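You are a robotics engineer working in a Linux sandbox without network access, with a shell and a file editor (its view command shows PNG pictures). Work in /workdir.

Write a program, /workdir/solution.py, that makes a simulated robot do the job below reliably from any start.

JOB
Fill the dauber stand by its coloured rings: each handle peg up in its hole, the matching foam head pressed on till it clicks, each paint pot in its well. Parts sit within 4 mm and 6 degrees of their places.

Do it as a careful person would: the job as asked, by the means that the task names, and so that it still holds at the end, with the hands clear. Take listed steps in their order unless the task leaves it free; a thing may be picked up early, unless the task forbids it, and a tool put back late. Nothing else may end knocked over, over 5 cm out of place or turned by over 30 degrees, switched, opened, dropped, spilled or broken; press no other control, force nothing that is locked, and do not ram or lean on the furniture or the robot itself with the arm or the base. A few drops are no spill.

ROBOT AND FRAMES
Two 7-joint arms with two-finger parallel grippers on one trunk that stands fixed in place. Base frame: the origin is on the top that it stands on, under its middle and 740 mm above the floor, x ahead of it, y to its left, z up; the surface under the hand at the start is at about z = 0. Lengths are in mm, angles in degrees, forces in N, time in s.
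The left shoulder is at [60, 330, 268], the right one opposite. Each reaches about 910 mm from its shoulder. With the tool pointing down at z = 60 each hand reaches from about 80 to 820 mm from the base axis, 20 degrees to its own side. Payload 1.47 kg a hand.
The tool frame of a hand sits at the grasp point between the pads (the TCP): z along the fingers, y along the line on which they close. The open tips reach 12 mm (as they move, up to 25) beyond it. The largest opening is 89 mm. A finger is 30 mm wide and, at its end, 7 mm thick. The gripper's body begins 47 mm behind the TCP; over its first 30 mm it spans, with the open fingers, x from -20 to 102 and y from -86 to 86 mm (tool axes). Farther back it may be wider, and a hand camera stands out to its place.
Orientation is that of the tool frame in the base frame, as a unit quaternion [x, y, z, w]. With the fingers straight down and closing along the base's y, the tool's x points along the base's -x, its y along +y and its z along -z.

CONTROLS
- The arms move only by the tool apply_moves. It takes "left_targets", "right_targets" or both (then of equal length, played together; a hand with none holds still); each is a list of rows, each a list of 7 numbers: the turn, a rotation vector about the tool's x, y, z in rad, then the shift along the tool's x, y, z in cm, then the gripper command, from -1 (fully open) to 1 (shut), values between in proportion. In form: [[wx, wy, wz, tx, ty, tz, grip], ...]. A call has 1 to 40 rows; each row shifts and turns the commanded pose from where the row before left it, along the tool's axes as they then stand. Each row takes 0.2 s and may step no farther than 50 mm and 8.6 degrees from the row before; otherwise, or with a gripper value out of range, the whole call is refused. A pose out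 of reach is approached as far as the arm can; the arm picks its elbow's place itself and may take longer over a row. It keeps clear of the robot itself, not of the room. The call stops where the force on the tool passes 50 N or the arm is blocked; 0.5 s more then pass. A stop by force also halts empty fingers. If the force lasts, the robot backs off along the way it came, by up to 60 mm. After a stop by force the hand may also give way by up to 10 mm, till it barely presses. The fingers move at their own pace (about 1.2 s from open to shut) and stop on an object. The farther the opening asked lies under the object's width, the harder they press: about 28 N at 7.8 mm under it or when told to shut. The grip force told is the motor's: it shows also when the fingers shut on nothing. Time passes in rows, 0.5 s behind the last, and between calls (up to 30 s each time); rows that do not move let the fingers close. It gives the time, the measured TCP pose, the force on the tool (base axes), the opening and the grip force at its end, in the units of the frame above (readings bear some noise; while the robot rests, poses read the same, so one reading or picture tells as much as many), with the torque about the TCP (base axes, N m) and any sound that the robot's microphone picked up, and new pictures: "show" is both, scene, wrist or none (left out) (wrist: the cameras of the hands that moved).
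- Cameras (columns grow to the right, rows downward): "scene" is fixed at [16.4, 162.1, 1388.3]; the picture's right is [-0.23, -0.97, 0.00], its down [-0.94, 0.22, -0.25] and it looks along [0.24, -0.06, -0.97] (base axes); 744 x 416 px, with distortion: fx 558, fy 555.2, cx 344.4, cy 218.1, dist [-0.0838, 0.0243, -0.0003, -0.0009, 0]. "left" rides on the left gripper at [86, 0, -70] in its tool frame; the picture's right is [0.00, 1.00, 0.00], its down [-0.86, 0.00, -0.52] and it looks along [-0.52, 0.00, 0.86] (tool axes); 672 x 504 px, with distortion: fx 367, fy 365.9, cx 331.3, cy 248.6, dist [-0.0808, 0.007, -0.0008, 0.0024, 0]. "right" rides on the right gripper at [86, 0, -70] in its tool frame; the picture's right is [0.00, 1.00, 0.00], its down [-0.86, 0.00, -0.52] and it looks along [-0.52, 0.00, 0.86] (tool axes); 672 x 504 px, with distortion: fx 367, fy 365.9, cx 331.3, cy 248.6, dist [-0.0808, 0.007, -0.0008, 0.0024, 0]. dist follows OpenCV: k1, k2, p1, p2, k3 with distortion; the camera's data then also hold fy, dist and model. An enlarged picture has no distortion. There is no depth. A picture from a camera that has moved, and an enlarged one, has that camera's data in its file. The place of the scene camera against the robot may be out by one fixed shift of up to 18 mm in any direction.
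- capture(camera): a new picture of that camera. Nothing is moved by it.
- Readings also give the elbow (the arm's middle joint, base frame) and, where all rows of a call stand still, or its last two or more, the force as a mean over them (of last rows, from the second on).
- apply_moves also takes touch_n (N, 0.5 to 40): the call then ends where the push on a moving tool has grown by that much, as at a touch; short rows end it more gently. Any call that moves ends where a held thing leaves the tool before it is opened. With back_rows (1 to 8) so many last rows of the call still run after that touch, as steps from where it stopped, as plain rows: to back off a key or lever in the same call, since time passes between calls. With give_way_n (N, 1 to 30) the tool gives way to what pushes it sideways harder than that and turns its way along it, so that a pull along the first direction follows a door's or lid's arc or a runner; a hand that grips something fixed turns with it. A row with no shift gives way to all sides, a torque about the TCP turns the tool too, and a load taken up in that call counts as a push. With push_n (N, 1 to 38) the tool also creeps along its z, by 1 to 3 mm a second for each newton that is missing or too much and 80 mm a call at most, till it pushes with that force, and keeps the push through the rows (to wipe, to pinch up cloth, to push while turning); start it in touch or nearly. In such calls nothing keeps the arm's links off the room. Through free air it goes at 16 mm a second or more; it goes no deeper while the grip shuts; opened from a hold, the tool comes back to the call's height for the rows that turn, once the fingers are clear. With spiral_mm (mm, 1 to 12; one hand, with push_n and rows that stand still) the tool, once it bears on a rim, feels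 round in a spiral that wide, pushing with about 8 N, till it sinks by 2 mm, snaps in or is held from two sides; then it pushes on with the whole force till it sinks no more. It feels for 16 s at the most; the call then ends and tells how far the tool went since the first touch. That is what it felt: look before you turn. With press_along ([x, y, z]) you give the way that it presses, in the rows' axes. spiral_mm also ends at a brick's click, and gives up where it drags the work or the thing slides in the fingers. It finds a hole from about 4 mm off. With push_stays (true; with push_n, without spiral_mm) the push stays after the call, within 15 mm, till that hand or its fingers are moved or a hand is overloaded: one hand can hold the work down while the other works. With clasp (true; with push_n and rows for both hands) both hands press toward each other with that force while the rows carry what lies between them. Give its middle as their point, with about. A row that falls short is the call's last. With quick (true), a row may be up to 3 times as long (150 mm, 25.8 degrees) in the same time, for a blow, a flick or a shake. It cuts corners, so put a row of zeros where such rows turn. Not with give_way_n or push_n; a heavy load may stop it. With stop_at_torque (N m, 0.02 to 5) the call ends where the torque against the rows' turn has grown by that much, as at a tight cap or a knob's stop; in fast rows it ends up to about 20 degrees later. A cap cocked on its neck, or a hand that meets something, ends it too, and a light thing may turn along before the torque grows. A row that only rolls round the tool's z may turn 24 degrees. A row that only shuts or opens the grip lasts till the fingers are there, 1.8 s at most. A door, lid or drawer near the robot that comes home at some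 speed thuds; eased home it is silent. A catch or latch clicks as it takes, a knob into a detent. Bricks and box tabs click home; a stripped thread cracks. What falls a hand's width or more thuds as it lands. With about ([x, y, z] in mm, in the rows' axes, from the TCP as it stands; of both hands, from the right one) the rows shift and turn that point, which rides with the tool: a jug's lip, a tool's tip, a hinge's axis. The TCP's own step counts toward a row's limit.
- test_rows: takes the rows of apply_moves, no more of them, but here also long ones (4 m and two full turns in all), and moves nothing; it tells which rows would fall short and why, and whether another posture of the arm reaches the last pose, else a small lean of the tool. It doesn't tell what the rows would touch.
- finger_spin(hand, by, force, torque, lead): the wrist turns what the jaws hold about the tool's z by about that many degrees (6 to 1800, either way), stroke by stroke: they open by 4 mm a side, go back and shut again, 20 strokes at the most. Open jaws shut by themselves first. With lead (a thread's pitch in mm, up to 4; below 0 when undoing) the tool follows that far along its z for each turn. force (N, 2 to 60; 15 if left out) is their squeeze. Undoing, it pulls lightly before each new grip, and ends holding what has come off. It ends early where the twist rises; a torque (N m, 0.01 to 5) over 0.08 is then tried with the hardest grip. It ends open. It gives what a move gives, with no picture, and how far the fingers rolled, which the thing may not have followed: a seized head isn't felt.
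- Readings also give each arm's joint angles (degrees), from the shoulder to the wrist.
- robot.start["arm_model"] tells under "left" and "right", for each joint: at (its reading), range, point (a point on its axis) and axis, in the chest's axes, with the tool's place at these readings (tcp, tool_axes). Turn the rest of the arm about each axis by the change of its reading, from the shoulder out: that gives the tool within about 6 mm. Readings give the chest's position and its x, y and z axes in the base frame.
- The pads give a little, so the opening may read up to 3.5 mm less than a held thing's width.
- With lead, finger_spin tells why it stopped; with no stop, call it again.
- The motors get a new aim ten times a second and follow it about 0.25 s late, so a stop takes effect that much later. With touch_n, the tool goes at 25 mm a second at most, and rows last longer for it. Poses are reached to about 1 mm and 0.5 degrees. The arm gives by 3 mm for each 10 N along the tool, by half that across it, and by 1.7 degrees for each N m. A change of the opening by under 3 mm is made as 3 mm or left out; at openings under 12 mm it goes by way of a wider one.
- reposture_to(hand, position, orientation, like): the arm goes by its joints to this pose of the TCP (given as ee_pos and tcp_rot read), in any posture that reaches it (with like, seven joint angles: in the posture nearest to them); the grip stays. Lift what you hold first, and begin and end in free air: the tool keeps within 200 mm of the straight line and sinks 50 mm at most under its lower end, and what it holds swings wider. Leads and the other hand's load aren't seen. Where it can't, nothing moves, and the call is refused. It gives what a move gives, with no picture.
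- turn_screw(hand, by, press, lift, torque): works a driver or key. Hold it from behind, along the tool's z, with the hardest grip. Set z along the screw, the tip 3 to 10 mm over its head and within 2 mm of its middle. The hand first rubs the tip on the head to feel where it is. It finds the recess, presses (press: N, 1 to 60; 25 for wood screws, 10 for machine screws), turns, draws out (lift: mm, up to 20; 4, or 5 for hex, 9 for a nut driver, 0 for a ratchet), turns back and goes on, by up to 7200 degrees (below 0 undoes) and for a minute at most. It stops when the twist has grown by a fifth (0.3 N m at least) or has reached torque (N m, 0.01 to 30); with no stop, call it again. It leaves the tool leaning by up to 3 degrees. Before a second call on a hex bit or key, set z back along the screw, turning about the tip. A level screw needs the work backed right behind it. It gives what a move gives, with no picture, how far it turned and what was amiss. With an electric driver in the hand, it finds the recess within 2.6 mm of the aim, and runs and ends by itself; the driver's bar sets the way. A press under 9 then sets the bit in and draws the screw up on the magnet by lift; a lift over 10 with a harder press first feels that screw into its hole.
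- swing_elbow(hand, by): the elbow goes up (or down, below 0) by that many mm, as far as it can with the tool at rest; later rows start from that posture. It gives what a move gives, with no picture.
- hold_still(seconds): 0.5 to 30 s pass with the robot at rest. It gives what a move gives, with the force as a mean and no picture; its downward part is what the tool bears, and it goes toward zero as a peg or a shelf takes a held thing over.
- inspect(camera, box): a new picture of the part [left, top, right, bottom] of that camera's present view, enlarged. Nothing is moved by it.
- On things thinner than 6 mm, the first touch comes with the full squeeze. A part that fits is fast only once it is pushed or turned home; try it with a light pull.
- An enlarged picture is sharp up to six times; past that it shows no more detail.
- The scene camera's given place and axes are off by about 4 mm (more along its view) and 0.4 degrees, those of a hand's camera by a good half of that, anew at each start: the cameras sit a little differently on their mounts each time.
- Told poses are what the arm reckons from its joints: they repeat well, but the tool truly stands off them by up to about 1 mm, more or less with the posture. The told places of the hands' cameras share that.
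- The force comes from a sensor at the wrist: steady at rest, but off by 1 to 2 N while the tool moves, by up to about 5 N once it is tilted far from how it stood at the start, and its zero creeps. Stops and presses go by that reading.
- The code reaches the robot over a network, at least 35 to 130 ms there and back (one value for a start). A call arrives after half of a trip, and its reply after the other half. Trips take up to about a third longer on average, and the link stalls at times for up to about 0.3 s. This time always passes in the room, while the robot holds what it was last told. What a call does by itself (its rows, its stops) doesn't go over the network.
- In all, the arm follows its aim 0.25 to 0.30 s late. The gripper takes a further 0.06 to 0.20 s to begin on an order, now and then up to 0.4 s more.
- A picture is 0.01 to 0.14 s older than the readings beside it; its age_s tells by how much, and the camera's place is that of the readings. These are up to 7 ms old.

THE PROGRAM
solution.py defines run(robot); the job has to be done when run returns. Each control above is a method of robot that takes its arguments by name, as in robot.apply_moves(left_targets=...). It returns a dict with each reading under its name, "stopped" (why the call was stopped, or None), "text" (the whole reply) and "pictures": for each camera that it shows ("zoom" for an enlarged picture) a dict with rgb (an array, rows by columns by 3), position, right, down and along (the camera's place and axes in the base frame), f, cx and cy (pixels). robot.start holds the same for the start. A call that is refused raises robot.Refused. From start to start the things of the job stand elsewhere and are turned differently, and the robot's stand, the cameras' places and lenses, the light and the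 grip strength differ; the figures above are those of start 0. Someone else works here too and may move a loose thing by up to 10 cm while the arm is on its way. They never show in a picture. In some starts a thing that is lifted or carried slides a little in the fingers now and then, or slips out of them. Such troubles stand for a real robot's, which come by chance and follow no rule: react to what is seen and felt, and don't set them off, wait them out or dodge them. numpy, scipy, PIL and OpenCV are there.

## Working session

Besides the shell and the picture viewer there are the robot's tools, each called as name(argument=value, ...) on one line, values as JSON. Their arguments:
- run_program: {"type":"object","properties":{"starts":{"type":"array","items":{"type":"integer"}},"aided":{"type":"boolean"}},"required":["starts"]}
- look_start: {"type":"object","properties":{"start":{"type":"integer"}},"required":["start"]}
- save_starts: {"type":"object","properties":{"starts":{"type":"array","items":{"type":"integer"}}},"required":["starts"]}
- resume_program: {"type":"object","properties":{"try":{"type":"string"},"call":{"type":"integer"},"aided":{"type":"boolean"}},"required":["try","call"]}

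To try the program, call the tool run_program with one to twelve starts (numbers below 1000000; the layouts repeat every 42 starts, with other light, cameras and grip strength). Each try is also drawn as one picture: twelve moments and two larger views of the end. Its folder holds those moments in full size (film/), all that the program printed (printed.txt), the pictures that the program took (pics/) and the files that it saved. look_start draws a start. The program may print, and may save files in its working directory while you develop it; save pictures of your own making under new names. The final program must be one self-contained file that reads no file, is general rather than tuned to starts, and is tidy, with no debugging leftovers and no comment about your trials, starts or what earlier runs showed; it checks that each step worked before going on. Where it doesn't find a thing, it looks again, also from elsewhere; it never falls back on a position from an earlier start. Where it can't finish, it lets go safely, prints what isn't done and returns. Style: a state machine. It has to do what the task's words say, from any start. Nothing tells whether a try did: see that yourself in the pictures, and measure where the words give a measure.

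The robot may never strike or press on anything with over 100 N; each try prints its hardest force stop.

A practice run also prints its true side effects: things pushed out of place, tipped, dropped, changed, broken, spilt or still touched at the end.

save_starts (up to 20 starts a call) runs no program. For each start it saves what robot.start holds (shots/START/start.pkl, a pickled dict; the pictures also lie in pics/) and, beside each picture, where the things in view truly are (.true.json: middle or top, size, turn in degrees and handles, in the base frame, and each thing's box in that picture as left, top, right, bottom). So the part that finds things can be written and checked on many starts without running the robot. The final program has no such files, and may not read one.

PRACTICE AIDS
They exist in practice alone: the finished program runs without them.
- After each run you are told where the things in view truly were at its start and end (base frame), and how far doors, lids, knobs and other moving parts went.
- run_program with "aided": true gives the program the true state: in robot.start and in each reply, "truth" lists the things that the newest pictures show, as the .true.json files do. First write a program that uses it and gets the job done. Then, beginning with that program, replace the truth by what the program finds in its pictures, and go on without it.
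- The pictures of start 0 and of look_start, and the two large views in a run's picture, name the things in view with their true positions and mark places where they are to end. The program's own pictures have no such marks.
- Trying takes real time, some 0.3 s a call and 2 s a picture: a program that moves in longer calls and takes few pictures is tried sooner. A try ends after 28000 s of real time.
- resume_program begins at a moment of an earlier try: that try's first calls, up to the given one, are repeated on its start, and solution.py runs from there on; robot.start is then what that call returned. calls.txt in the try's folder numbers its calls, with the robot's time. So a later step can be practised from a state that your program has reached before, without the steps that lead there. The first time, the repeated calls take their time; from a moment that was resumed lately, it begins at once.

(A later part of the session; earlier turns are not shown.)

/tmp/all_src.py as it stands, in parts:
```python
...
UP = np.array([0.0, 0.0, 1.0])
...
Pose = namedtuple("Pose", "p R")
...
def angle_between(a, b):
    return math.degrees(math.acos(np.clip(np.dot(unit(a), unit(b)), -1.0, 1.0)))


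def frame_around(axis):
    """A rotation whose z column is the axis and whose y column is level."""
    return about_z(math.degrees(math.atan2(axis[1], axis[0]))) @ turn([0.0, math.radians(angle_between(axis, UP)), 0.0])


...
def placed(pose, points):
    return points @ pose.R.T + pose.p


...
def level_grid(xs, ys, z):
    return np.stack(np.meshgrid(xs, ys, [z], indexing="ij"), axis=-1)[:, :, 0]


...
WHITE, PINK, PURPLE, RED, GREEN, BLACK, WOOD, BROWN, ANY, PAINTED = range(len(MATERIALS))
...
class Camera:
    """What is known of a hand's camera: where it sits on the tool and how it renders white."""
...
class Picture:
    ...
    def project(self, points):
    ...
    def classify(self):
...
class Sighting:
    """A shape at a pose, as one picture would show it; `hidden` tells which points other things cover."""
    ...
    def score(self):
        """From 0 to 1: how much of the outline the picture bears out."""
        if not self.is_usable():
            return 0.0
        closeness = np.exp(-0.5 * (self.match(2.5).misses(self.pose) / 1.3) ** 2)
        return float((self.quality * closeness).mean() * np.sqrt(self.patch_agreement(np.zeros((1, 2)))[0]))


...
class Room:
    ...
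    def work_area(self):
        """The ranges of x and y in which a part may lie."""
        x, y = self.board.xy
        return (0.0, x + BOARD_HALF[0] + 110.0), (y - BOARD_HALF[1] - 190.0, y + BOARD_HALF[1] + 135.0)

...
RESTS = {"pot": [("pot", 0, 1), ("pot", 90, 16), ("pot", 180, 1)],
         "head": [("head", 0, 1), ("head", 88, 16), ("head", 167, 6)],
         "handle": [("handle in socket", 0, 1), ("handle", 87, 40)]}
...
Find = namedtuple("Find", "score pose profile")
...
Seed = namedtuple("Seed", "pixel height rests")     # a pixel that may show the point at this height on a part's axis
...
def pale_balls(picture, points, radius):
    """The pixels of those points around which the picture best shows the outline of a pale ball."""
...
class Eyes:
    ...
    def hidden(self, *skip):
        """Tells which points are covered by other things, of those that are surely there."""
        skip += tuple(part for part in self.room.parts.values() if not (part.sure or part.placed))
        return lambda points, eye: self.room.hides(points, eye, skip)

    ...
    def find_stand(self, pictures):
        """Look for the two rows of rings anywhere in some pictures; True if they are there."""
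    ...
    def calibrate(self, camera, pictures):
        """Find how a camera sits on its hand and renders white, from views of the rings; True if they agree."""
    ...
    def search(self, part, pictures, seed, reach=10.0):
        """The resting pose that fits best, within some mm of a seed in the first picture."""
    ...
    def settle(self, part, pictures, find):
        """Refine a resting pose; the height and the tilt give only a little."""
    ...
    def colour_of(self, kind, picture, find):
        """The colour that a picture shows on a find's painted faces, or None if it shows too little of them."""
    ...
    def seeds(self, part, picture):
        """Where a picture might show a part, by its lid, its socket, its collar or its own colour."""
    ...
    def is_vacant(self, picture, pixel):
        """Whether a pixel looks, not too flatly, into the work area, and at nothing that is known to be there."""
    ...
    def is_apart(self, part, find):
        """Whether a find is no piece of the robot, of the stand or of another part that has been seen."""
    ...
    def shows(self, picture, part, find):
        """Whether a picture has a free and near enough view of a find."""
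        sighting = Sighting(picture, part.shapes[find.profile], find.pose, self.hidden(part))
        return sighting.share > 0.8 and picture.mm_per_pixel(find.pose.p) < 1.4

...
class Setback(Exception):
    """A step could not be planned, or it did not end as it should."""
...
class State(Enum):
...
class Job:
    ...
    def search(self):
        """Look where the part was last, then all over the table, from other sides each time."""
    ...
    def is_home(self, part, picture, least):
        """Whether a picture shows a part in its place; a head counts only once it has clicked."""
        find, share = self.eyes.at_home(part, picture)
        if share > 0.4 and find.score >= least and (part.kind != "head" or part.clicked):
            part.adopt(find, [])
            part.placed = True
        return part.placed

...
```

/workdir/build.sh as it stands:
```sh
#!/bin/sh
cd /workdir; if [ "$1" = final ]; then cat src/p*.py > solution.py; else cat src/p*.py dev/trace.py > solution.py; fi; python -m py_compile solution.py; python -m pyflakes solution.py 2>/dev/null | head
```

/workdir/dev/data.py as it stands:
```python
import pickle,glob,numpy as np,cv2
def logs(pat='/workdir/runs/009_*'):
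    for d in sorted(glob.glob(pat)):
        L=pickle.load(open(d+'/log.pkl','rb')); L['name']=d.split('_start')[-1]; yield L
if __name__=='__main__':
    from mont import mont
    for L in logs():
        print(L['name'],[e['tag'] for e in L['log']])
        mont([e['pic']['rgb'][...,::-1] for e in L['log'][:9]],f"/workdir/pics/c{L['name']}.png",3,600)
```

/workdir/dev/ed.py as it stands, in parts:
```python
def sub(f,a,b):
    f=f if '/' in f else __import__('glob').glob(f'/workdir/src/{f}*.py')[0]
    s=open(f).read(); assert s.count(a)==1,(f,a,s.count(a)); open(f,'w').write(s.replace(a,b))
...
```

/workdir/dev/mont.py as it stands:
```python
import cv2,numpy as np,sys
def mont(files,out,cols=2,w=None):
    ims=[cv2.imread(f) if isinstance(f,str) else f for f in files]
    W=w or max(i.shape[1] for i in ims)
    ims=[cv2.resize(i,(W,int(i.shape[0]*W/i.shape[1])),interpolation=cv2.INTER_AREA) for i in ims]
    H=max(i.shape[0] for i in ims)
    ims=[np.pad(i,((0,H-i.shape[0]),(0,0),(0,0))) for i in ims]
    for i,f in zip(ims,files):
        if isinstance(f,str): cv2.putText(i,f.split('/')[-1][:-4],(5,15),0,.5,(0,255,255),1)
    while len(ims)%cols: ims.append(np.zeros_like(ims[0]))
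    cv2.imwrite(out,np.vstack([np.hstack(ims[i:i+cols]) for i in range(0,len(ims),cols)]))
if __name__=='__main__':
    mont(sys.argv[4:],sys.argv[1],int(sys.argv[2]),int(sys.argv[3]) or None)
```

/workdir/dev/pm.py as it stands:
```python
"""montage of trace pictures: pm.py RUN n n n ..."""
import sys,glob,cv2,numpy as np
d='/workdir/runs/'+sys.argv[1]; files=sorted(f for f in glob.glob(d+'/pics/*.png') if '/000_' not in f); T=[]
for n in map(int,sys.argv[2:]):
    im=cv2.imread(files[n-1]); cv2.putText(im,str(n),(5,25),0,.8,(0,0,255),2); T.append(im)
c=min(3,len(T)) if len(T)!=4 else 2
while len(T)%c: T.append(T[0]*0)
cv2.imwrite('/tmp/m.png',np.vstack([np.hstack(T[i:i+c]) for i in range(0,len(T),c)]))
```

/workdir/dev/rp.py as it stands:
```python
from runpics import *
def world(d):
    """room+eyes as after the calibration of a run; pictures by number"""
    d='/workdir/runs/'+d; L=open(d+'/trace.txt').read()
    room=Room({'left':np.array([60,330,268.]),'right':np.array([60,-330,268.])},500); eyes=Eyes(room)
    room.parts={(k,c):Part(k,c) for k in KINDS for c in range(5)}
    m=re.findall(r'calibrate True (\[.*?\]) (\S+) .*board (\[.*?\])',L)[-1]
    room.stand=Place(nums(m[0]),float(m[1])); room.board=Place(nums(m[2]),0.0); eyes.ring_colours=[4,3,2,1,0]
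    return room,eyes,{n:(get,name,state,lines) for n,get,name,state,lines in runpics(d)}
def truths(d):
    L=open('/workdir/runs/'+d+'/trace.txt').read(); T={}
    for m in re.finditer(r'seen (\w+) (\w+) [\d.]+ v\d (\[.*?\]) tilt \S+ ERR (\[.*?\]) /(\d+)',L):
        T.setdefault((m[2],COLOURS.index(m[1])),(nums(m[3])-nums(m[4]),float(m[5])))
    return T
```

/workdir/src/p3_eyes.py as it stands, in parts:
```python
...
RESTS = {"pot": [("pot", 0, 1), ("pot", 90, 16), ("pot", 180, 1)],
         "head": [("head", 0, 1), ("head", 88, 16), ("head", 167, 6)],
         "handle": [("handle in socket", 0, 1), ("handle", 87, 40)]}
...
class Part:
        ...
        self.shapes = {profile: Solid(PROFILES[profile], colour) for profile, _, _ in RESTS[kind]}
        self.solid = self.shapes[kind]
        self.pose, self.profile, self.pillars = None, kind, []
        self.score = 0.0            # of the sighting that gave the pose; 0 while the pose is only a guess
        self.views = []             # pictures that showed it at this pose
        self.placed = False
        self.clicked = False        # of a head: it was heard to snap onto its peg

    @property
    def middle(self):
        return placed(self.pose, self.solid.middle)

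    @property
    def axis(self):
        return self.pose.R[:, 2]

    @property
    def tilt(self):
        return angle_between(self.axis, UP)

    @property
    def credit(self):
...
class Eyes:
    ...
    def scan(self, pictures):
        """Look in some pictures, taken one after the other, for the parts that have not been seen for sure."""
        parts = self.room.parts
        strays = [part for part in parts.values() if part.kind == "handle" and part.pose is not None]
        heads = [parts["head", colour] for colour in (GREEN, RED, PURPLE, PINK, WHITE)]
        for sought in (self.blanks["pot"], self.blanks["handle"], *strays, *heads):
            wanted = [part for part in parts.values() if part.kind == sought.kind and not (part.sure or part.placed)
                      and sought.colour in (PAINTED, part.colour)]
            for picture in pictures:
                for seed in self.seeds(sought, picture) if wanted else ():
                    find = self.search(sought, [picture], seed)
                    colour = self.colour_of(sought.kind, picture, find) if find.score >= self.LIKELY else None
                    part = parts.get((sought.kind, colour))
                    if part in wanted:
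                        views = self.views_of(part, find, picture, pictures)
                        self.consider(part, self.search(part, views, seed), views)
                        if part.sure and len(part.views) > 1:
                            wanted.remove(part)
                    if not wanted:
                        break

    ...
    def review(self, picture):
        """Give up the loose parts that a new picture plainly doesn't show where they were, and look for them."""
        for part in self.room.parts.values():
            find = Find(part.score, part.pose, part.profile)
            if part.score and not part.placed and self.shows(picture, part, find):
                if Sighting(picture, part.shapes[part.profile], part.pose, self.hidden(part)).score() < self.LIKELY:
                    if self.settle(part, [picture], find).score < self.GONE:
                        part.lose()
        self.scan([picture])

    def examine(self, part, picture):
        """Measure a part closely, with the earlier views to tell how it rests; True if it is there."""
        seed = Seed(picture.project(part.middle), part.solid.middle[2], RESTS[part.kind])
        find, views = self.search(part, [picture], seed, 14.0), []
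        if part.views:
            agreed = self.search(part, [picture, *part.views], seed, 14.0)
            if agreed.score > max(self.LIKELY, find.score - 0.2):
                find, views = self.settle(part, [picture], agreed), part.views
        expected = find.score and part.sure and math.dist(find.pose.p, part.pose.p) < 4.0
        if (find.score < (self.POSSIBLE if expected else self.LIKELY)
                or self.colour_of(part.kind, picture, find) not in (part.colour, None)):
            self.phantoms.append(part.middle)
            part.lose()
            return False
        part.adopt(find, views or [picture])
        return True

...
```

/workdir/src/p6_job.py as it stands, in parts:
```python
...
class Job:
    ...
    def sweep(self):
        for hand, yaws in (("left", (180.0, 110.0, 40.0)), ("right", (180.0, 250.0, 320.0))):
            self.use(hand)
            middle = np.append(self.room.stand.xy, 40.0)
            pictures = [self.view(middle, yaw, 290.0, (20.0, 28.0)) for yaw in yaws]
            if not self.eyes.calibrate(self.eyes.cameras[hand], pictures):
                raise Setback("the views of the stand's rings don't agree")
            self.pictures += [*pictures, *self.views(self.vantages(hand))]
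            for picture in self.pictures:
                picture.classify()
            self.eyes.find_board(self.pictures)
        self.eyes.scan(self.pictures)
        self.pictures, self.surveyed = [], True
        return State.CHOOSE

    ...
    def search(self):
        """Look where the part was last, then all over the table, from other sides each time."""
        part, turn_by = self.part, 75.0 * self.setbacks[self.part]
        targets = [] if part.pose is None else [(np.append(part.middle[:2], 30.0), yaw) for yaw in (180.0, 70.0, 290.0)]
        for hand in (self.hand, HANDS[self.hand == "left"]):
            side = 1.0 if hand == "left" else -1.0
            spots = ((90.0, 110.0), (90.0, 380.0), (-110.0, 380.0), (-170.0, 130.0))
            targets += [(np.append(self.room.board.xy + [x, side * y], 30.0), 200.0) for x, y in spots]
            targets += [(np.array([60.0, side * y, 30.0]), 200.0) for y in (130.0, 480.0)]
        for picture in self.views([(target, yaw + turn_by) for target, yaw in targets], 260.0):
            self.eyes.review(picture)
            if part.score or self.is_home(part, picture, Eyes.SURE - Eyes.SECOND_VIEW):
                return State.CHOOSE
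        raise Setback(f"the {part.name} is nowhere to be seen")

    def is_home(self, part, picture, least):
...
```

View /tmp/m.png

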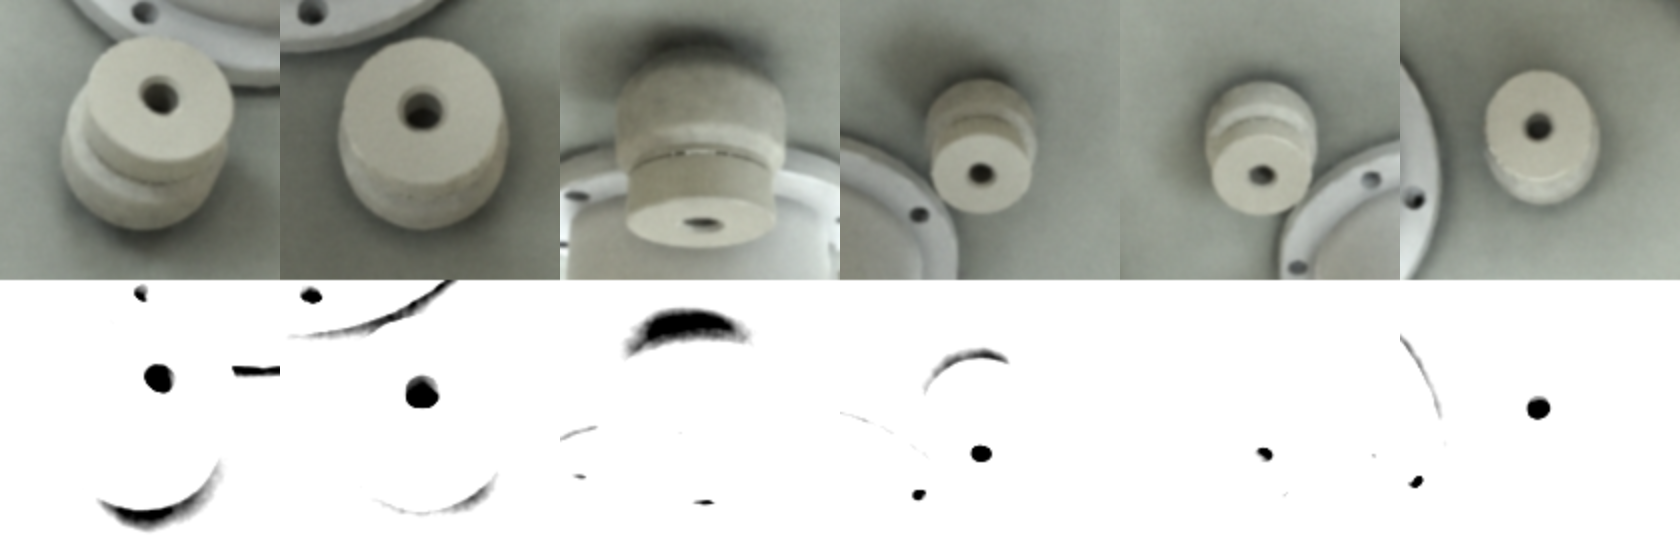

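```bash
cd /workdir/dev; cat vis.py | head -40; cat > w2.py <<'EOF'
from rp import *
room,eyes,P=world('023_start112')
part=room.parts['head',0]
T=[]
true=np.array([131.4,-402.9,21.5])
for n in (49,50,51,52,53,79,80,81,82):
    pic=P[n][0]()
    pose=Pose(true+[0,0,21.2],frame_around(np.array([0.001,0,-1.])))
    f=eyes.settle(part,[pic],Find(0,pose,'head'))
    out=[f"{n} settle180 {f.score:.2f} tilt {angle_between(f.pose.R[:,2],UP):.0f}"]
    for rest in RESTS['head']+[('head',179.5,1)]:
        seed=Seed(pic.project(true),21.2,[rest]); f=eyes.search(part,[pic],seed,14.)
        out.append(f"{rest[1]}: {f.score:.2f}"+(f" {angle_between(f.pose.R[:,2],UP):.0f}" if f.score else ''))
    grid = level_grid(*(np.arange(low, high, 3.0) for low, high in room.work_area()), 30.0)
    px=pale_balls(pic,grid.reshape(-1,3),20.3)
    d=[(round(float(np.linalg.norm(p-pic.project(true)))),eyes.is_vacant(pic,p)) for p in px]
    print(*out,sorted(d)[:2],len(d),sep=' | ')
EOF
python w2.py; grep -h "tilt 1[5-8][0-9]" ../runs/0[12]*/trace.txt | grep -E "examine|seen" | cut -c1-150
```

```text
"""dev helpers: load solution pieces, make Pictures from logs, overlays"""
import numpy as np,cv2,pickle,glob,sys,time
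from mont import mont
from data import logs
np.set_printoptions(precision=2,suppress=True,linewidth=220)
src=''.join(open(f).read() for f in sorted(glob.glob('/workdir/src/p*.py')))
open('/tmp/all_src.py','w').write(src)
exec(compile(src,'/tmp/all_src.py','exec'),globals())
def pictures(L,cams=None):
    cams=cams or {h:Camera() for h in HANDS}; out=[]
    for h in HANDS:
        es=[e for e in L['log'] if e['hand']==h]; m=cams[h].told_mount
        def tcp(e):
            c=e['pic']; return c['position']-np.column_stack([c['right'],c['down'],c['along']])@m.R.T@m.p
        off=np.mean([tcp(e)-e['pose'][0] for e in es],0)
        for e in es:
            P=Picture(e['pic'],cams[h],tcp(e)-off,e['width']); P.tag=e['tag']; P.hand=h; P.raw=e['pic']['rgb']; out.append(P)
    return out,cams
def overlay(P,sights,zoom=3,box=None):
    if box is None:
        px=np.vstack([s.pixels for s in sights]); c=(px.min(0)+px.max(0))/2; r=(px.max(0)-px.min(0)).max()/2+10; box=(*(c-r),*(c+r)); zoom=300/(2*r)
    x0,y0,x1,y1=box; M=np.array([[zoom,0,-zoom*x0],[0,zoom,-zoom*y0]],float)
    im=cv2.warpAffine(np.ascontiguousarray(P.raw[...,::-1]),M,(int(round((x1-x0)*zoom)),int(round((y1-y0)*zoom))),flags=cv2.INTER_CUBIC)
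    for s in sights:
        for i,p in enumerate(s.pixels):
            q=1 if s.quality is None else s.quality[i]
            cv2.circle(im,tuple(np.rint((p-[x0,y0])*zoom*16).astype(int)),16,(0,int(255*q),int(255*(1-q))),-1,cv2.LINE_AA,4)
    return im
def label(im,t): cv2.putText(im,t,(3,14),0,.45,(0,255,255),1); return im
def calib(L,Ps,h,extra=False):
    cam=[P for P in Ps if P.hand==h][0].camera; pics=[P for P in Ps if P.hand==h and P.tag=='cal']; c=np.array(L['truth']['dauber stand']['centre'][:2])
    rings=Rings([4,3,2,1,0]); m=cam.told_mount
    def pose_of(x):
        cam.mount=Pose(m.p+x[4:7],m.R@turn(np.radians(x[7:10]))); return Pose(np.array([c[0]+x[0],c[1]+x[1],x[2]]),about_z(x[3]))
    x=fit(rings,pics,pose_of,np.zeros(10),lambda x:np.r_[x[2]/1.5,x[4:7]/3,x[7:]/.4],(8,4,2,2))
    pose=pose_of(x); S=[Sighting(P,rings,pose) for P in pics]; sc=[s.score() for s in S]
    return x,pose,S,sc
def setup(L,verbose=False):
    room=Room({'left':np.array([60,330,268.]),'right':np.array([60,-330,268.])},500); eyes=Eyes(room)
    room.parts={(k,c):Part(k,c) for k in KINDS for c in range(5)}
49 settle180 0.87 tilt 178 | 0: 0.45 0 | 88: 0.52 88 | 167: 0.65 170 | 179.5: 0.87 178 | [(7, True), (56, True)] | 8
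50 settle180 0.95 tilt 179 | 0: 0.49 0 | 88: 0.55 86 | 167: 0.56 168 | 179.5: 0.94 179 | [(2, True), (85, False)] | 8
51 settle180 0.62 tilt 179 | 0: 0.29 0 | 88: 0.34 89 | 167: 0.44 168 | 179.5: 0.63 179 | [(22, False), (27, False)] | 8
52 settle180 0.82 tilt 178 | 0: 0.54 0 | 88: 0.54 89 | 167: 0.77 173 | 179.5: 0.83 178 | [(6, True), (33, True)] | 8
53 settle180 0.94 tilt 178 | 0: 0.59 0 | 88: 0.61 87 | 167: 0.91 173 | 179.5: 0.94 178 | [(5, True), (51, True)] | 8
79 settle180 0.84 tilt 179 | 0: 0.69 0 | 88: 0.51 90 | 167: 0.59 169 | 179.5: 0.85 180 | [(2, True), (52, True)] | 8
80 settle180 0.62 tilt 179 | 0: 0.32 0 | 88: 0.45 88 | 167: 0.52 168 | 179.5: 0.64 179 | [(15, False), (23, True)] | 8
81 settle180 0.56 tilt 179 | 0: 0.27 0 | 88: 0.35 89 | 167: 0.27 167 | 179.5: 0.32 179 | [(11, False), (23, False)] | 8
82 settle180 0.81 tilt 178 | 0: 0.46 0 | 88: 0.64 87 | 167: 0.76 173 | 179.5: 0.81 178 | [(7, True), (36, True)] | 8
      seen red head 0.86 v3 [ 130.9 -213.1   21.8] tilt 166.4 ERR [-0.1 -0.1  0.8] /167
    examine True 0.92 head v3 [ 130.9 -213.6   21.9] tilt 169.2 ERR [-0.1 -0.6  0.9] /167
      seen red head 0.84 v3 [ 130.2 -211.4   22.5] tilt 166.7 ERR [-0.8  1.6  1.5] /167
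      seen white pot 0.47 v3 [ 339.2 -390.1   27.5] tilt 178.5 ERR [ 2.2 -0.1 -4.5] /0
      seen white head 0.48 v1 [191.8  66.6  22.3] tilt 167.4 ERR [ 65.8 243.6   1.3] /0
    examine False 0.00 head v0 [191.8  66.6  22.3] tilt 167.4 ERR [ 65.8 243.6   1.3] /0
      seen red head 0.84 v3 [ 130.2 -211.3   22.5] tilt 166.6 ERR [-0.8  1.7  1.5] /167
    examine True 0.88 head v3 [ 130.8 -212.1   23.6] tilt 165.8 ERR [-0.2  0.9  2.6] /167
      seen red head 0.88 v0 [ 168.6 -166.8   23.5] tilt 165.6 ERR [4.6 5.2 2.5] /167
    examine True 0.88 head v1 [ 163.9 -171.8   22.6] tilt 170.6 ERR [-0.1  0.2  1.6] /167
    examine True 0.89 head v1 [ 163.8 -172.5   23.1] tilt 171.0 ERR [-0.2 -0.5  2.1] /167
      seen red head 0.82 v3 [ 125.  -192.1   20.3] tilt 169.8 ERR [ 0.  -1.1 -0.7] /167
    examine True 0.82 head v3 [ 123.8 -191.2   19.8] tilt 171.0 ERR [-1.2 -0.2 -1.2] /167
      seen white head 0.57 v2 [ 130.9 -402.7   21.5] tilt 167.8
      seen red head 0.86 v3 [ 126.2 -218.9   20.8] tilt 170.2
    examine True 0.82 head v3 [ 125.7 -219.2   20.6] tilt 170.8
    examine True 0.87 head v2 [ 131.4 -402.7   22. ] tilt 177.3
      seen white head 0.46 v1 [283.9 409.   22.2] tilt 166.8
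    examine False 0.00 head v0 [283.9 409.   22.2] tilt 166.8
    examine True 0.50 head v1 [ 129.7 -401.7   23.3] tilt 166.4
    examine False 0.00 head v0 [ 129.7 -401.7   23.3] tilt 166.4
```

```bash
cd /workdir/dev; cat > w3.py <<'EOF'
from rp import *
room,eyes,P=world('023_start112')
part=room.parts['head',0]
true=np.array([131.4,-402.9,21.5])
for n in (52,53,54,79,82):
    pic=P[n][0]()
    for seed in eyes.seeds(part,pic):
        f=eyes.search(part,[pic],seed)
        if f.score>0.3: print(n,f"{f.score:.2f}",placed(f.pose,part.solid.middle).round(),angle_between(f.pose.R[:,2],UP),eyes.colour_of('head',pic,f),eyes.is_apart(part,f))
room,eyes,P=world('023_start114'); eyes.ring_colours=[ANY]*5
def get(n):
    p=P[n][0](); p.camera=Camera(); p.classify(); return p
for ns in ((1,2),(3,4,5),(1,2,3,4,5)):
    t=time.time(); print(ns,eyes.find_stand([get(n) for n in ns]),room.stand,time.time()-t)
EOF
python w3.py; python pm.py 023_start114 1 2 3
```

```text
52 0.66 [ 130. -403.   19.] 86.53646703994198 0 True
52 0.34 [ 153. -386.   21.] 87.57833346751924 0 True
52 0.33 [ 122. -365.   21.] 0.005680687841826694 0 False
52 0.33 [   3. -388.   20.] 88.0240022627203 0 True
53 0.90 [ 131. -403.   23.] 173.20014969371513 None True
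53 0.33 [ 344. -386.   29.] 87.49137960564 0 True
54 0.65 [ 131. -403.   21.] 168.66362601467267 0 True
54 0.32 [ 130. -362.   20.] 87.47577479000121 0 True
54 0.32 [ 140. -401.   22.] 166.49211895650717 None True
54 0.31 [   3. -389.   20.] 87.97448565540381 0 True
79 0.69 [ 131. -403.   21.] 0.02320101818307133 0 True
82 0.64 [ 130. -402.   19.] 86.99990675127387 0 True
82 0.36 [ 133. -363.   21.] 0.011403207152136392 0 True
(1, 2) True Place(xy=array([319.92,  -5.46]), yaw=np.float64(0.21193494914947705)) 1.399578332901001
(3, 4, 5) True Place(xy=array([317.3 , -71.66]), yaw=np.float64(0.11345586049082719)) 2.2686917781829834
(1, 2, 3, 4, 5) True Place(xy=array([317.99, -71.36]), yaw=np.float64(-0.22610592457885126)) 3.8988447189331055
```

View /tmp/m.png

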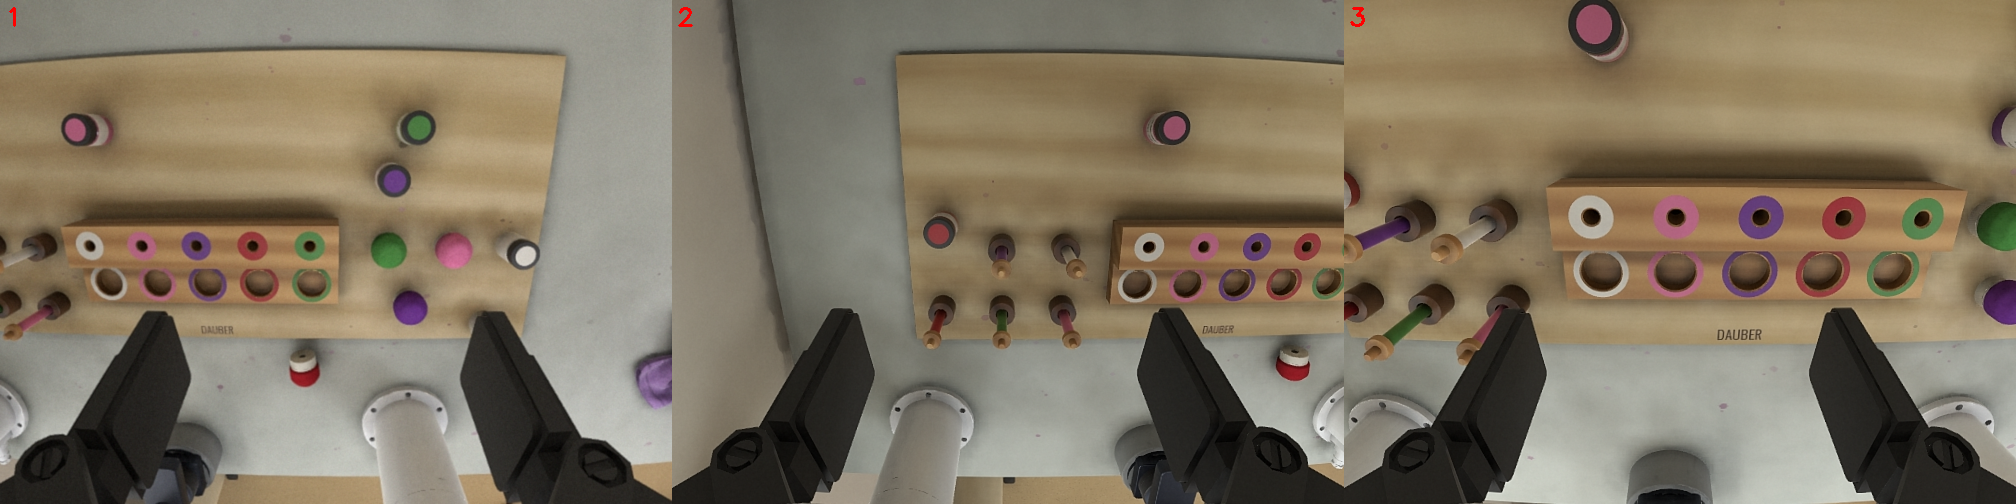

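```bash
cd /workdir; sed -n '243,260p' runs/023_start112/trace.txt | cut -c1-160; grep -n "examine\|seen" runs/023_start112/trace.txt | sed -n '30,60p' | cut -c1-150
```

```text
APPROACH white head t 445.3
    plan right pitch 35.0 HOME at 25.0
    pic 51 right tcp [165.2, -436.0, 90.4] w 55.8 yaw 135 lean 35 track 1.2 0.51
    examine False 0.00 head v0 [ 131.6 -403.6   21.2] tilt 0.0
  >> the white head is not where it was seen
CHOOSE white head t 455.3
SEARCH white head t 455.3
    pic 52 right tcp [188.5, -402.8, 179.6] w 88.9 yaw -180 lean 4 track 0.9 0.27
    at_home white head 0.00 share 0.00 [347.2 107.4 124.2] tilt 0.0
    pic 53 right tcp [132.8, -460.7, 179.8] w 88.9 yaw 90 lean 4 track 1.0 0.20
    at_home white head 0.00 share 0.00 [347.2 107.4 124.2] tilt 0.0
    pic 54 right tcp [189.0, -403.0, 180.0] w 88.9 yaw 180 lean 4 track 0.5 0.25
    at_home white head 0.00 share 0.00 [347.2 107.4 124.2] tilt 0.0
    pic 55 right tcp [490.0, -120.9, 188.1] w 88.9 yaw -160 lean -9 track 1.5 0.28
      seen white head 0.49 v1 [ 197.2 -131.    29.2] tilt 88.1
    cpu 10
CHOOSE white head t 481.6
APPROACH white head t 481.6
215:    examine True 0.82 head v3 [ 256.1 -335.1   29.9] tilt 0.2
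234:    examine True 0.87 head v2 [ 131.4 -402.7   22. ] tilt 177.3
241:    examine True 0.53 head v1 [ 131.6 -403.6   21.2] tilt 0.0
246:    examine False 0.00 head v0 [ 131.6 -403.6   21.2] tilt 0.0
247:  >> the white head is not where it was seen
257:      seen white head 0.49 v1 [ 197.2 -131.    29.2] tilt 88.1
263:    examine False 0.00 head v0 [ 197.2 -131.    29.2] tilt 88.1
264:  >> the white head is not where it was seen
277:      seen white head 0.46 v1 [283.9 409.   22.2] tilt 166.8
283:    examine False 0.00 head v0 [283.9 409.   22.2] tilt 166.8
284:  >> the white head is not where it was seen
291:      seen white head 0.46 v1 [414.2 407.   20.3] tilt 87.8
296:    examine False 0.00 head v0 [414.2 407.   20.3] tilt 87.8
297:  >> the white head is not where it was seen
329:      seen white head 0.69 v1 [ 130.7 -403.4   21.3] tilt 0.0
335:    examine True 0.50 head v1 [ 129.7 -401.7   23.3] tilt 166.4
340:    examine False 0.00 head v0 [ 129.7 -401.7   23.3] tilt 166.4
341:  >> the white head is not where it was seen
345:      seen white head 0.64 v1 [ 129.7 -402.2   19.5] tilt 87.0
356:    examine True 0.83 pot v3 [ 337.3 -389.9   31.4] tilt 0.1
377:    examine True 0.62 pot v3 [ 415.  -136.    31.5] tilt 0.3
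394:    examine True 0.87 pot v3 [ 466.  -303.9   31.3] tilt 0.1
412:    examine True 0.77 pot v3 [452.8 134.   31.8] tilt 0.1
429:    examine True 0.88 pot v2 [354.2 385.1  31.7] tilt 0.2
```

```bash
cd /workdir; cat dev/ed.py; cat > /tmp/e1.py <<'EOF'
from ed import *
sub('p3_eyes','''("head", 88, 16), ("head", 167, 6)],''','''("head", 88, 16), ("head", 167, 6), ("head", 180, 1)],''')
sub('p3_eyes','''                    colour = self.colour_of(sought.kind, picture, find) if find.score >= self.LIKELY else None
                    part = parts.get((sought.kind, colour))
''','''                    if find.score < self.LIKELY:
                        continue
                    colour = self.colour_of(sought.kind, picture, find)
                    part = parts.get((sought.kind, sought.colour if colour is None else colour))
''')
sub('p3_eyes','''            agreed = self.search(part, [picture, *part.views], seed, 14.0)
''','''            unmoved = self.settle(part, [picture, *part.views], part.find)
            agreed = max(self.search(part, [picture, *part.views], seed, 14.0), unmoved, key=lambda find: find.score)
''')
sub('p3_eyes','''    @property
    def credit(self):''','''    @property
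    def find(self):
        return Find(self.score, self.pose, self.profile)

    @property
    def credit(self):''')
sub('p3_eyes','''            find = Find(part.score, part.pose, part.profile)
            if part.score and not part.placed and self.shows(picture, part, find):
                if Sighting(picture, part.shapes[part.profile], part.pose, self.hidden(part)).score() < self.LIKELY:
                    if self.settle(part, [picture], find).score < self.GONE:
''','''            if part.score and not part.placed and self.shows(picture, part, part.find):
                if Sighting(picture, part.shapes[part.profile], part.pose, self.hidden(part)).score() < self.LIKELY:
                    if self.settle(part, [picture], part.find).score < self.GONE:
''')
sub('p6_job','''            if not self.eyes.calibrate(self.eyes.cameras[hand], pictures):''','''            if not (self.eyes.find_stand(pictures) and self.eyes.calibrate(self.eyes.cameras[hand], pictures)):''')
EOF
PYTHONPATH=dev python /tmp/e1.py; cd dev; python w3.py | head -20
```

```text
def sub(f,a,b):
    f=f if '/' in f else __import__('glob').glob(f'/workdir/src/{f}*.py')[0]
    s=open(f).read(); assert s.count(a)==1,(f,a,s.count(a)); open(f,'w').write(s.replace(a,b))
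def cut(f,a,b,new):
    f=f if '/' in f else __import__('glob').glob(f'/workdir/src/{f}*.py')[0]
    s=open(f).read(); i=s.index(a); j=s.index(b,i) if b else len(s); open(f,'w').write(s[:i]+new+s[j:])
52 0.83 [ 132. -403.   21.] 178.459646402798 0 True
52 0.34 [ 153. -386.   21.] 87.57833346751924 0 True
52 0.33 [ 122. -365.   21.] 0.005680687841826694 0 False
52 0.33 [   3. -388.   20.] 88.0240022627203 0 True
53 0.94 [ 131. -403.   21.] 178.1798470775158 0 True
53 0.33 [ 344. -386.   29.] 87.49137960564 0 True
54 0.84 [ 131. -403.   21.] 178.50152118139638 0 True
54 0.32 [ 130. -362.   20.] 87.47577479000121 0 True
54 0.32 [ 140. -401.   22.] 166.49211895650717 None True
54 0.31 [   3. -389.   20.] 87.97448565540381 0 True
79 0.85 [ 131. -403.   21.] 179.53696468007973 None True
82 0.81 [ 131. -403.   21.] 178.2408731028283 0 True
82 0.36 [ 133. -363.   21.] 0.011403207152136392 0 True
(1, 2) True Place(xy=array([319.92,  -5.46]), yaw=np.float64(0.21193494914947705)) 2.079429864883423
(3, 4, 5) True Place(xy=array([317.3 , -71.66]), yaw=np.float64(0.11345586049082719)) 2.507615566253662
(1, 2, 3, 4, 5) True Place(xy=array([317.99, -71.36]), yaw=np.float64(-0.22610592457885126)) 3.6213250160217285
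```

```bash
cd /workdir; cat > /tmp/e1.py <<'EOF'
from ed import *
sub('p6_job','''        part, turn_by = self.part, 75.0 * self.setbacks[self.part]''','''        part, turn_by = self.part, 75.0 * (self.turns[self.part] - 1)''')
sub('p6_job','''            if part.score or self.is_home(part, picture, Eyes.SURE - Eyes.SECOND_VIEW):
                return State.CHOOSE
        raise Setback(f"the {part.name} is nowhere to be seen")
''','''            if part.sure or self.is_home(part, picture, Eyes.SURE - Eyes.SECOND_VIEW):
                break
        if not part.score:
            raise Setback(f"the {part.name} is nowhere to be seen")
        return State.CHOOSE
''')
EOF
PYTHONPATH=dev python /tmp/e1.py; ./build.sh; cd dev; OMP_NUM_THREADS=1 python sim.py 28 7 2>&1 | tail | cut -c1-200
```

```text
28 t 436 rep 1 cpu 44 l12 l0 l0 l12 l12 r0 r12 r124L r-62S r0 r0 r18 r24 r24 r24 l24 l24
7 t 413 rep 3 cpu 36 l12 l0 l0 l12 l12 l-62S l0 r0 r0 l12 r24 r18 r24 r24 l24 l18
```

run_program(starts=[112,133,152,160,162,165])

```text
start 112: the program ran to its end; ended at 694 s after 412 calls; force stops 0; side effects: none; picture: runs/024_start112/film.png
truly, at the start (base frame, mm): white dauber handle middle [337.0, 198.0, 57.0], turned -90.0 degrees; white paint pot middle [337.0, -390.0, 32.0], turned -90.0 degrees; pink dauber handle middle [255.0, 198.0, 57.0], turned -90.0 degrees; pink paint pot middle [453.0, 134.0, 32.0], turned 177.0 degrees; purple dauber handle middle [337.0, 274.0, 57.0], turned -90.0 degrees; purple paint pot middle [415.0, -136.0, 32.0], turned -95.0 degrees; red dauber handle middle [255.0, 350.0, 57.0], turned -90.0 degrees; red paint pot middle [354.0, 385.0, 32.0], turned 26.0 degrees; green dauber handle middle [255.0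, 274.0, 57.0], turned -90.0 degrees; green paint pot middle [466.0, -304.0, 32.0], turned 62.0 degrees; white foam head middle [131.0, -403.0, 21.0], turned -164.0 degrees; pink foam head middle [354.0, -327.0, 30.0], turned 46.0 degrees; purple foam head middle [256.0, -335.0, 30.0], turned 15.0 degrees; red foam head middle [126.0, -219.0, 21.0], turned -57.0 degrees; green foam head middle [397.0, -238.0, 30.0], turned 179.0 degrees; dauber stand middle [318.0, -20.0, 29.0], turned -90.0 degrees
truly, at the end (base frame, mm): white paint pot middle [292.0, 108.0, 38.0], turned 0.0 degrees; pink dauber handle middle [347.0, 44.0, 65.0], turned -74.0 degrees; pink paint pot middle [292.0, 44.0, 38.0], turned 87.0 degrees; purple dauber handle middle [347.0, -20.0, 65.0], turned -120.0 degrees; purple paint pot middle [292.0, -20.0, 38.0], turned 40.0 degrees; red dauber handle middle [347.0, -84.0, 65.0], turned 135.0 degrees; red paint pot middle [292.0, -84.0, 38.0], turned -64.0 degrees; green paint pot middle [292.0, -148.0, 38.0], turned 137.0 degrees; white foam head middle [347.0, 108.0, 124.0], turned 67.0 degrees; pink foam head middle [347.0, 44.0, 124.0], turned 151.0 degrees; purple foam head middle [347.0, -20.0, 124.0], turned 120.0 degrees; red foam head middle [347.0, -84.0, 124.0], turned -37.0 degrees; green foam head middle [347.0, -148.0, 124.0], turned 179.0 degrees; lilac t-shirt middle [165.0, -736.0, 32.0], its own corners (two of the hem, then the upper outer ends) [[119.0, -733.0, 2.0], [164.0, -750.0, 1.0], [214.0, -814.0, 1.0], [155.0, -629.0, 4.0]], the middle of its top edge [216.0, -710.0, 2.0], 21% lying open
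The stand is filled.

start 133: the program ran to its end; ended at 155 s after 98 calls; force stops 0; side effects: none; picture: runs/024_start133/film.png
truly, at the start (base frame, mm): white dauber handle middle [337.0, 198.0, 57.0], turned -90.0 degrees; white paint pot middle [337.0, -390.0, 32.0], turned -90.0 degrees; pink dauber handle middle [255.0, 198.0, 57.0], turned -90.0 degrees; pink paint pot middle [471.0, 171.0, 32.0], turned 15.0 degrees; purple dauber handle middle [337.0, 274.0, 57.0], turned -90.0 degrees; purple paint pot middle [414.0, -157.0, 32.0], turned 170.0 degrees; red dauber handle middle [255.0, 350.0, 57.0], turned -90.0 degrees; red paint pot middle [361.0, 377.0, 32.0], turned 34.0 degrees; green dauber handle middle [255.0, 274.0, 57.0], turned -90.0 degrees; green paint pot middle [454.0, -290.0, 32.0], turned -114.0 degrees; white foam head middle [232.0, -419.0, 30.0], turned -163.0 degrees; pink foam head middle [337.0, -314.0, 30.0], turned -90.0 degrees; purple foam head middle [91.0, -188.0, 21.0], turned -23.0 degrees; red foam head middle [176.0, -169.0, 20.0], turned -91.0 degrees; green foam head middle [337.0, -238.0, 30.0], turned -90.0 degrees; dauber stand middle [318.0, -20.0, 29.0], turned -90.0 degrees
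truly, at the end (base frame, mm): white dauber handle middle [337.0, 198.0, 57.0], turned -90.0 degrees; white paint pot middle [337.0, -390.0, 32.0], turned -90.0 degrees; pink dauber handle middle [255.0, 198.0, 57.0], turned -90.0 degrees; pink paint pot middle [471.0, 171.0, 32.0], turned 15.0 degrees; purple dauber handle middle [337.0, 274.0, 57.0], turned -90.0 degrees; purple paint pot middle [414.0, -157.0, 32.0], turned 170.0 degrees; red dauber handle middle [255.0, 350.0, 57.0], turned -90.0 degrees; red paint pot middle [361.0, 377.0, 32.0], turned 34.0 degrees; green dauber handle middle [255.0, 274.0, 57.0], turned -90.0 degrees; green paint pot middle [454.0, -290.0, 32.0], turned -114.0 degrees; white foam head middle [232.0, -419.0, 30.0], turned -163.0 degrees; pink foam head middle [337.0, -314.0, 30.0], turned -90.0 degrees; purple foam head middle [91.0, -188.0, 21.0], turned -23.0 degrees; red foam head middle [176.0, -169.0, 20.0], turned -91.0 degrees; green foam head middle [337.0, -238.0, 30.0], turned -90.0 degrees; lilac t-shirt middle [165.0, -736.0, 32.0], its own corners (two of the hem, then the upper outer ends) [[119.0, -733.0, 2.0], [165.0, -750.0, 1.0], [214.0, -814.0, 1.0], [155.0, -629.0, 4.0]], the middle of its top edge [216.0, -710.0, 2.0], 21% lying open
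sweep: the views of the stand's rings don't agree
sweep: the views of the stand's rings don't agree
sweep: the views of the stand's rings don't agree
sweep: the views of the stand's rings don't agree
sweep: the views of the stand's rings don't agree
Not done: white handle, pink handle, purple handle, red handle, green handle, white head, pink head, purple head, red head, green head, white pot, pink pot, purple pot, red pot, green pot

start 152: the program ran to its end; ended at 622 s after 383 calls; force stops 0; side effects: none; picture: runs/024_start152/film.png
truly, at the start (base frame, mm): white dauber handle middle [337.0, 198.0, 57.0], turned -90.0 degrees; white paint pot middle [331.0, -366.0, 32.0], turned 92.0 degrees; pink dauber handle middle [255.0, 198.0, 57.0], turned -90.0 degrees; pink paint pot middle [442.0, 103.0, 32.0], turned -161.0 degrees; purple dauber handle middle [337.0, 274.0, 57.0], turned -90.0 degrees; purple paint pot middle [471.0, -209.0, 32.0], turned 74.0 degrees; red dauber handle middle [255.0, 350.0, 57.0], turned -90.0 degrees; red paint pot middle [403.0, 433.0, 17.0], turned 0.0 degrees; green dauber handle middle [255.0, 274.0, 57.0], turned -90.0 degrees; green paint pot middle [494.0, -334.0, 32.0], turned -125.0 degrees; white foam head middle [241.0, -421.0, 30.0], turned 1.0 degrees; pink foam head middle [337.0, -314.0, 30.0], turned -90.0 degrees; purple foam head middle [255.0, -314.0, 30.0], turned -90.0 degrees; red foam head middle [276.0, -249.0, 30.0], turned -70.0 degrees; green foam head middle [337.0, -238.0, 30.0], turned -90.0 degrees; dauber stand middle [318.0, -20.0, 29.0], turned -90.0 degrees
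truly, at the end (base frame, mm): white paint pot middle [292.0, 109.0, 38.0], turned -178.0 degrees; pink dauber handle middle [347.0, 44.0, 65.0], turned -75.0 degrees; pink paint pot middle [292.0, 44.0, 38.0], turned -57.0 degrees; purple dauber handle middle [347.0, -20.0, 65.0], turned 180.0 degrees; purple paint pot middle [292.0, -19.0, 38.0], turned 180.0 degrees; red dauber handle middle [347.0, -84.0, 65.0], turned -89.0 degrees; red paint pot middle [292.0, -84.0, 38.0], turned 177.0 degrees; green paint pot middle [292.0, -148.0, 38.0], turned -80.0 degrees; white foam head middle [347.0, 108.0, 124.0], turned 147.0 degrees; pink foam head middle [347.0, 44.0, 124.0], turned -75.0 degrees; purple foam head middle [347.0, -20.0, 124.0], turned 13.0 degrees; red foam head middle [347.0, -84.0, 124.0], turned -8.0 degrees; green foam head middle [347.0, -148.0, 124.0], turned -75.0 degrees; lilac t-shirt middle [165.0, -736.0, 32.0], its own corners (two of the hem, then the upper outer ends) [[119.0, -733.0, 2.0], [165.0, -750.0, 1.0], [214.0, -814.0, 1.0], [155.0, -629.0, 4.0]], the middle of its top edge [216.0, -710.0, 2.0], 21% lying open
The stand is filled.

start 160: the program ran to its end; ended at 777 s after 479 calls; force stops 0; side effects: none; picture: runs/024_start160/film.png
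truly, at the start (base frame, mm): white dauber handle middle [337.0, 198.0, 57.0], turned -90.0 degrees; white paint pot middle [337.0, -390.0, 32.0], turned -90.0 degrees; pink dauber handle middle [255.0, 198.0, 57.0], turned -90.0 degrees; pink paint pot middle [502.0, 137.0, 32.0], turned -17.0 degrees; purple dauber handle middle [337.0, 274.0, 57.0], turned -90.0 degrees; purple paint pot middle [406.0, -200.0, 32.0], turned 114.0 degrees; red dauber handle middle [255.0, 350.0, 57.0], turned -90.0 degrees; red paint pot middle [385.0, 300.0, 32.0], turned -76.0 degrees; green dauber handle middle [255.0, 274.0, 57.0], turned -90.0 degrees; green paint pot middle [437.0, -291.0, 32.0], turned 87.0 degrees; white foam head middle [171.0, -424.0, 20.0], turned 98.0 degrees; pink foam head middle [329.0, -331.0, 30.0], turned 96.0 degrees; purple foam head middle [34.0, -192.0, 21.0], turned 108.0 degrees; red foam head middle [173.0, -166.0, 21.0], turned -117.0 degrees; green foam head middle [337.0, -238.0, 30.0], turned -90.0 degrees; dauber stand middle [318.0, -20.0, 29.0], turned -90.0 degrees
truly, at the end (base frame, mm): white paint pot middle [292.0, 109.0, 38.0], turned 0.0 degrees; pink dauber handle middle [347.0, 44.0, 65.0], turned -75.0 degrees; pink paint pot middle [292.0, 44.0, 38.0], turned -105.0 degrees; purple dauber handle middle [347.0, -19.0, 65.0], turned -120.0 degrees; purple paint pot middle [292.0, -20.0, 38.0], turned -81.0 degrees; red dauber handle middle [347.0, -84.0, 65.0], turned -166.0 degrees; red paint pot middle [292.0, -84.0, 38.0], turned -16.0 degrees; green dauber handle middle [347.0, -148.0, 65.0], turned -61.0 degrees; green paint pot middle [293.0, -148.0, 38.0], turned 147.0 degrees; white foam head middle [347.0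, 108.0, 124.0], turned -59.0 degrees; pink foam head middle [347.0, 44.0, 124.0], turned 122.0 degrees; purple foam head middle [347.0, -20.0, 124.0], turned 153.0 degrees; red foam head middle [347.0, -84.0, 124.0], turned -72.0 degrees; green foam head middle [347.0, -148.0, 125.0], turned -90.0 degrees; lilac t-shirt middle [165.0, -736.0, 32.0], its own corners (two of the hem, then the upper outer ends) [[119.0, -733.0, 2.0], [165.0, -750.0, 1.0], [214.0, -814.0, 1.0], [155.0, -629.0, 4.0]], the middle of its top edge [216.0, -710.0, 2.0], 21% lying open
carry: the left arm was stopped on its way: stopped in row 13 (left hand): the held thing left the tool; the commanded pose is now the measured one
insert: the pink head did not go home; it stopped -17 mm above its place
insert: the pink head did not go home; it stopped -16 mm above its place
insert: the pink head did not go home; it stopped -15 mm above its place
grasp: the fingers missed the pink pot
the pink pot is not where it was seen
The stand is filled.

start 162: the program ran to its end; ended at 609 s after 363 calls; force stops 0; side effects: none; picture: runs/024_start162/film.png
truly, at the start (base frame, mm): white dauber handle middle [337.0, 148.0, 57.0], turned -90.0 degrees; white paint pot middle [367.0, -420.0, 32.0], turned -30.0 degrees; pink dauber handle middle [255.0, 148.0, 57.0], turned -90.0 degrees; pink paint pot middle [490.0, 140.0, 32.0], turned -168.0 degrees; purple dauber handle middle [337.0, 224.0, 57.0], turned -90.0 degrees; purple paint pot middle [406.0, -230.0, 32.0], turned -168.0 degrees; red dauber handle middle [255.0, 300.0, 57.0], turned -90.0 degrees; red paint pot middle [346.0, 280.0, 32.0], turned 112.0 degrees; green dauber handle middle [255.0, 224.0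, 57.0], turned -90.0 degrees; green paint pot middle [438.0, -365.0, 32.0], turned 125.0 degrees; white foam head middle [220.0, -496.0, 26.0], turned -179.0 degrees; pink foam head middle [337.0, -364.0, 30.0], turned -90.0 degrees; purple foam head middle [230.0, -332.0, 30.0], turned 54.0 degrees; red foam head middle [226.0, -251.0, 30.0], turned 152.0 degrees; green foam head middle [337.0, -288.0, 30.0], turned -90.0 degrees; dauber stand middle [318.0, -70.0, 29.0], turned -90.0 degrees
truly, at the end (base frame, mm): white dauber handle middle [347.0, 58.0, 65.0], turned -106.0 degrees; white paint pot middle [292.0, 58.0, 38.0], turned 135.0 degrees; pink dauber handle middle [347.0, -6.0, 65.0], turned -76.0 degrees; pink paint pot middle [292.0, -6.0, 38.0], turned 133.0 degrees; purple dauber handle middle [347.0, -70.0, 65.0], turned 166.0 degrees; purple paint pot middle [293.0, -70.0, 38.0], turned -4.0 degrees; red dauber handle middle [347.0, -134.0, 65.0], turned 121.0 degrees; red paint pot middle [292.0, -134.0, 38.0], turned 37.0 degrees; green dauber handle middle [347.0, -198.0, 65.0], turned 119.0 degrees; green paint pot middle [293.0, -198.0, 38.0], turned 170.0 degrees; white foam head middle [347.0, 58.0, 124.0], turned -44.0 degrees; pink foam head middle [347.0, -6.0, 124.0], turned -60.0 degrees; purple foam head middle [347.0, -70.0, 124.0], turned 143.0 degrees; red foam head middle [347.0, -134.0, 124.0], turned -133.0 degrees; green foam head middle [347.0, -198.0, 124.0], turned -75.0 degrees; lilac t-shirt middle [165.0, -786.0, 32.0], its own corners (two of the hem, then the upper outer ends) [[119.0, -783.0, 2.0], [165.0, -800.0, 1.0], [214.0, -864.0, 1.0], [155.0, -679.0, 4.0]], the middle of its top edge [216.0, -760.0, 2.0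], 21% lying open
The stand is filled.

start 165: the program ran to its end; ended at 642 s after 386 calls; force stops 0; side effects: none; picture: runs/024_start165/film.png
truly, at the start (base frame, mm): white dauber handle middle [337.0, 198.0, 57.0], turned -90.0 degrees; white paint pot middle [391.0, -380.0, 32.0], turned 6.0 degrees; pink dauber handle middle [255.0, 198.0, 57.0], turned -90.0 degrees; pink paint pot middle [471.0, 194.0, 32.0], turned -17.0 degrees; purple dauber handle middle [337.0, 274.0, 57.0], turned -90.0 degrees; purple paint pot middle [461.0, -224.0, 32.0], turned 122.0 degrees; red dauber handle middle [255.0, 350.0, 57.0], turned -90.0 degrees; red paint pot middle [402.0, 312.0, 32.0], turned -175.0 degrees; green dauber handle middle [255.0, 274.0, 57.0], turned -90.0 degrees; green paint pot middle [461.0, -363.0, 32.0], turned -124.0 degrees; white foam head middle [175.0, -375.0, 20.0], turned -70.0 degrees; pink foam head middle [371.0, -307.0, 30.0], turned -173.0 degrees; purple foam head middle [297.0, -314.0, 30.0], turned 41.0 degrees; red foam head middle [137.0, -237.0, 21.0], turned -114.0 degrees; green foam head middle [337.0, -238.0, 30.0], turned -90.0 degrees; dauber stand middle [318.0, -20.0, 29.0], turned -90.0 degrees
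truly, at the end (base frame, mm): white paint pot middle [292.0, 108.0, 38.0], turned 81.0 degrees; pink dauber handle middle [347.0, 44.0, 65.0], turned -75.0 degrees; pink paint pot middle [292.0, 44.0, 38.0], turned 73.0 degrees; purple dauber handle middle [347.0, -20.0, 65.0], turned -120.0 degrees; purple paint pot middle [292.0, -20.0, 38.0], turned -152.0 degrees; red dauber handle middle [347.0, -84.0, 65.0], turned 135.0 degrees; red paint pot middle [292.0, -84.0, 38.0], turned 125.0 degrees; green dauber handle middle [347.0, -148.0, 65.0], turned 134.0 degrees; green paint pot middle [292.0, -148.0, 38.0], turned -4.0 degrees; white foam head middle [347.0, 108.0, 124.0], turned -162.0 degrees; pink foam head middle [347.0, 44.0, 124.0], turned -159.0 degrees; purple foam head middle [347.0, -20.0, 124.0], turned 116.0 degrees; red foam head middle [347.0, -84.0, 124.0], turned -85.0 degrees; green foam head middle [347.0, -148.0, 124.0], turned -75.0 degrees; lilac t-shirt middle [165.0, -736.0, 32.0], its own corners (two of the hem, then the upper outer ends) [[119.0, -733.0, 2.0], [164.0, -750.0, 1.0], [214.0, -814.0, 1.0], [155.0, -629.0, 4.0]], the middle of its top edge [216.0, -710.0, 2.0], 21% lying open
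The stand is filled.
```

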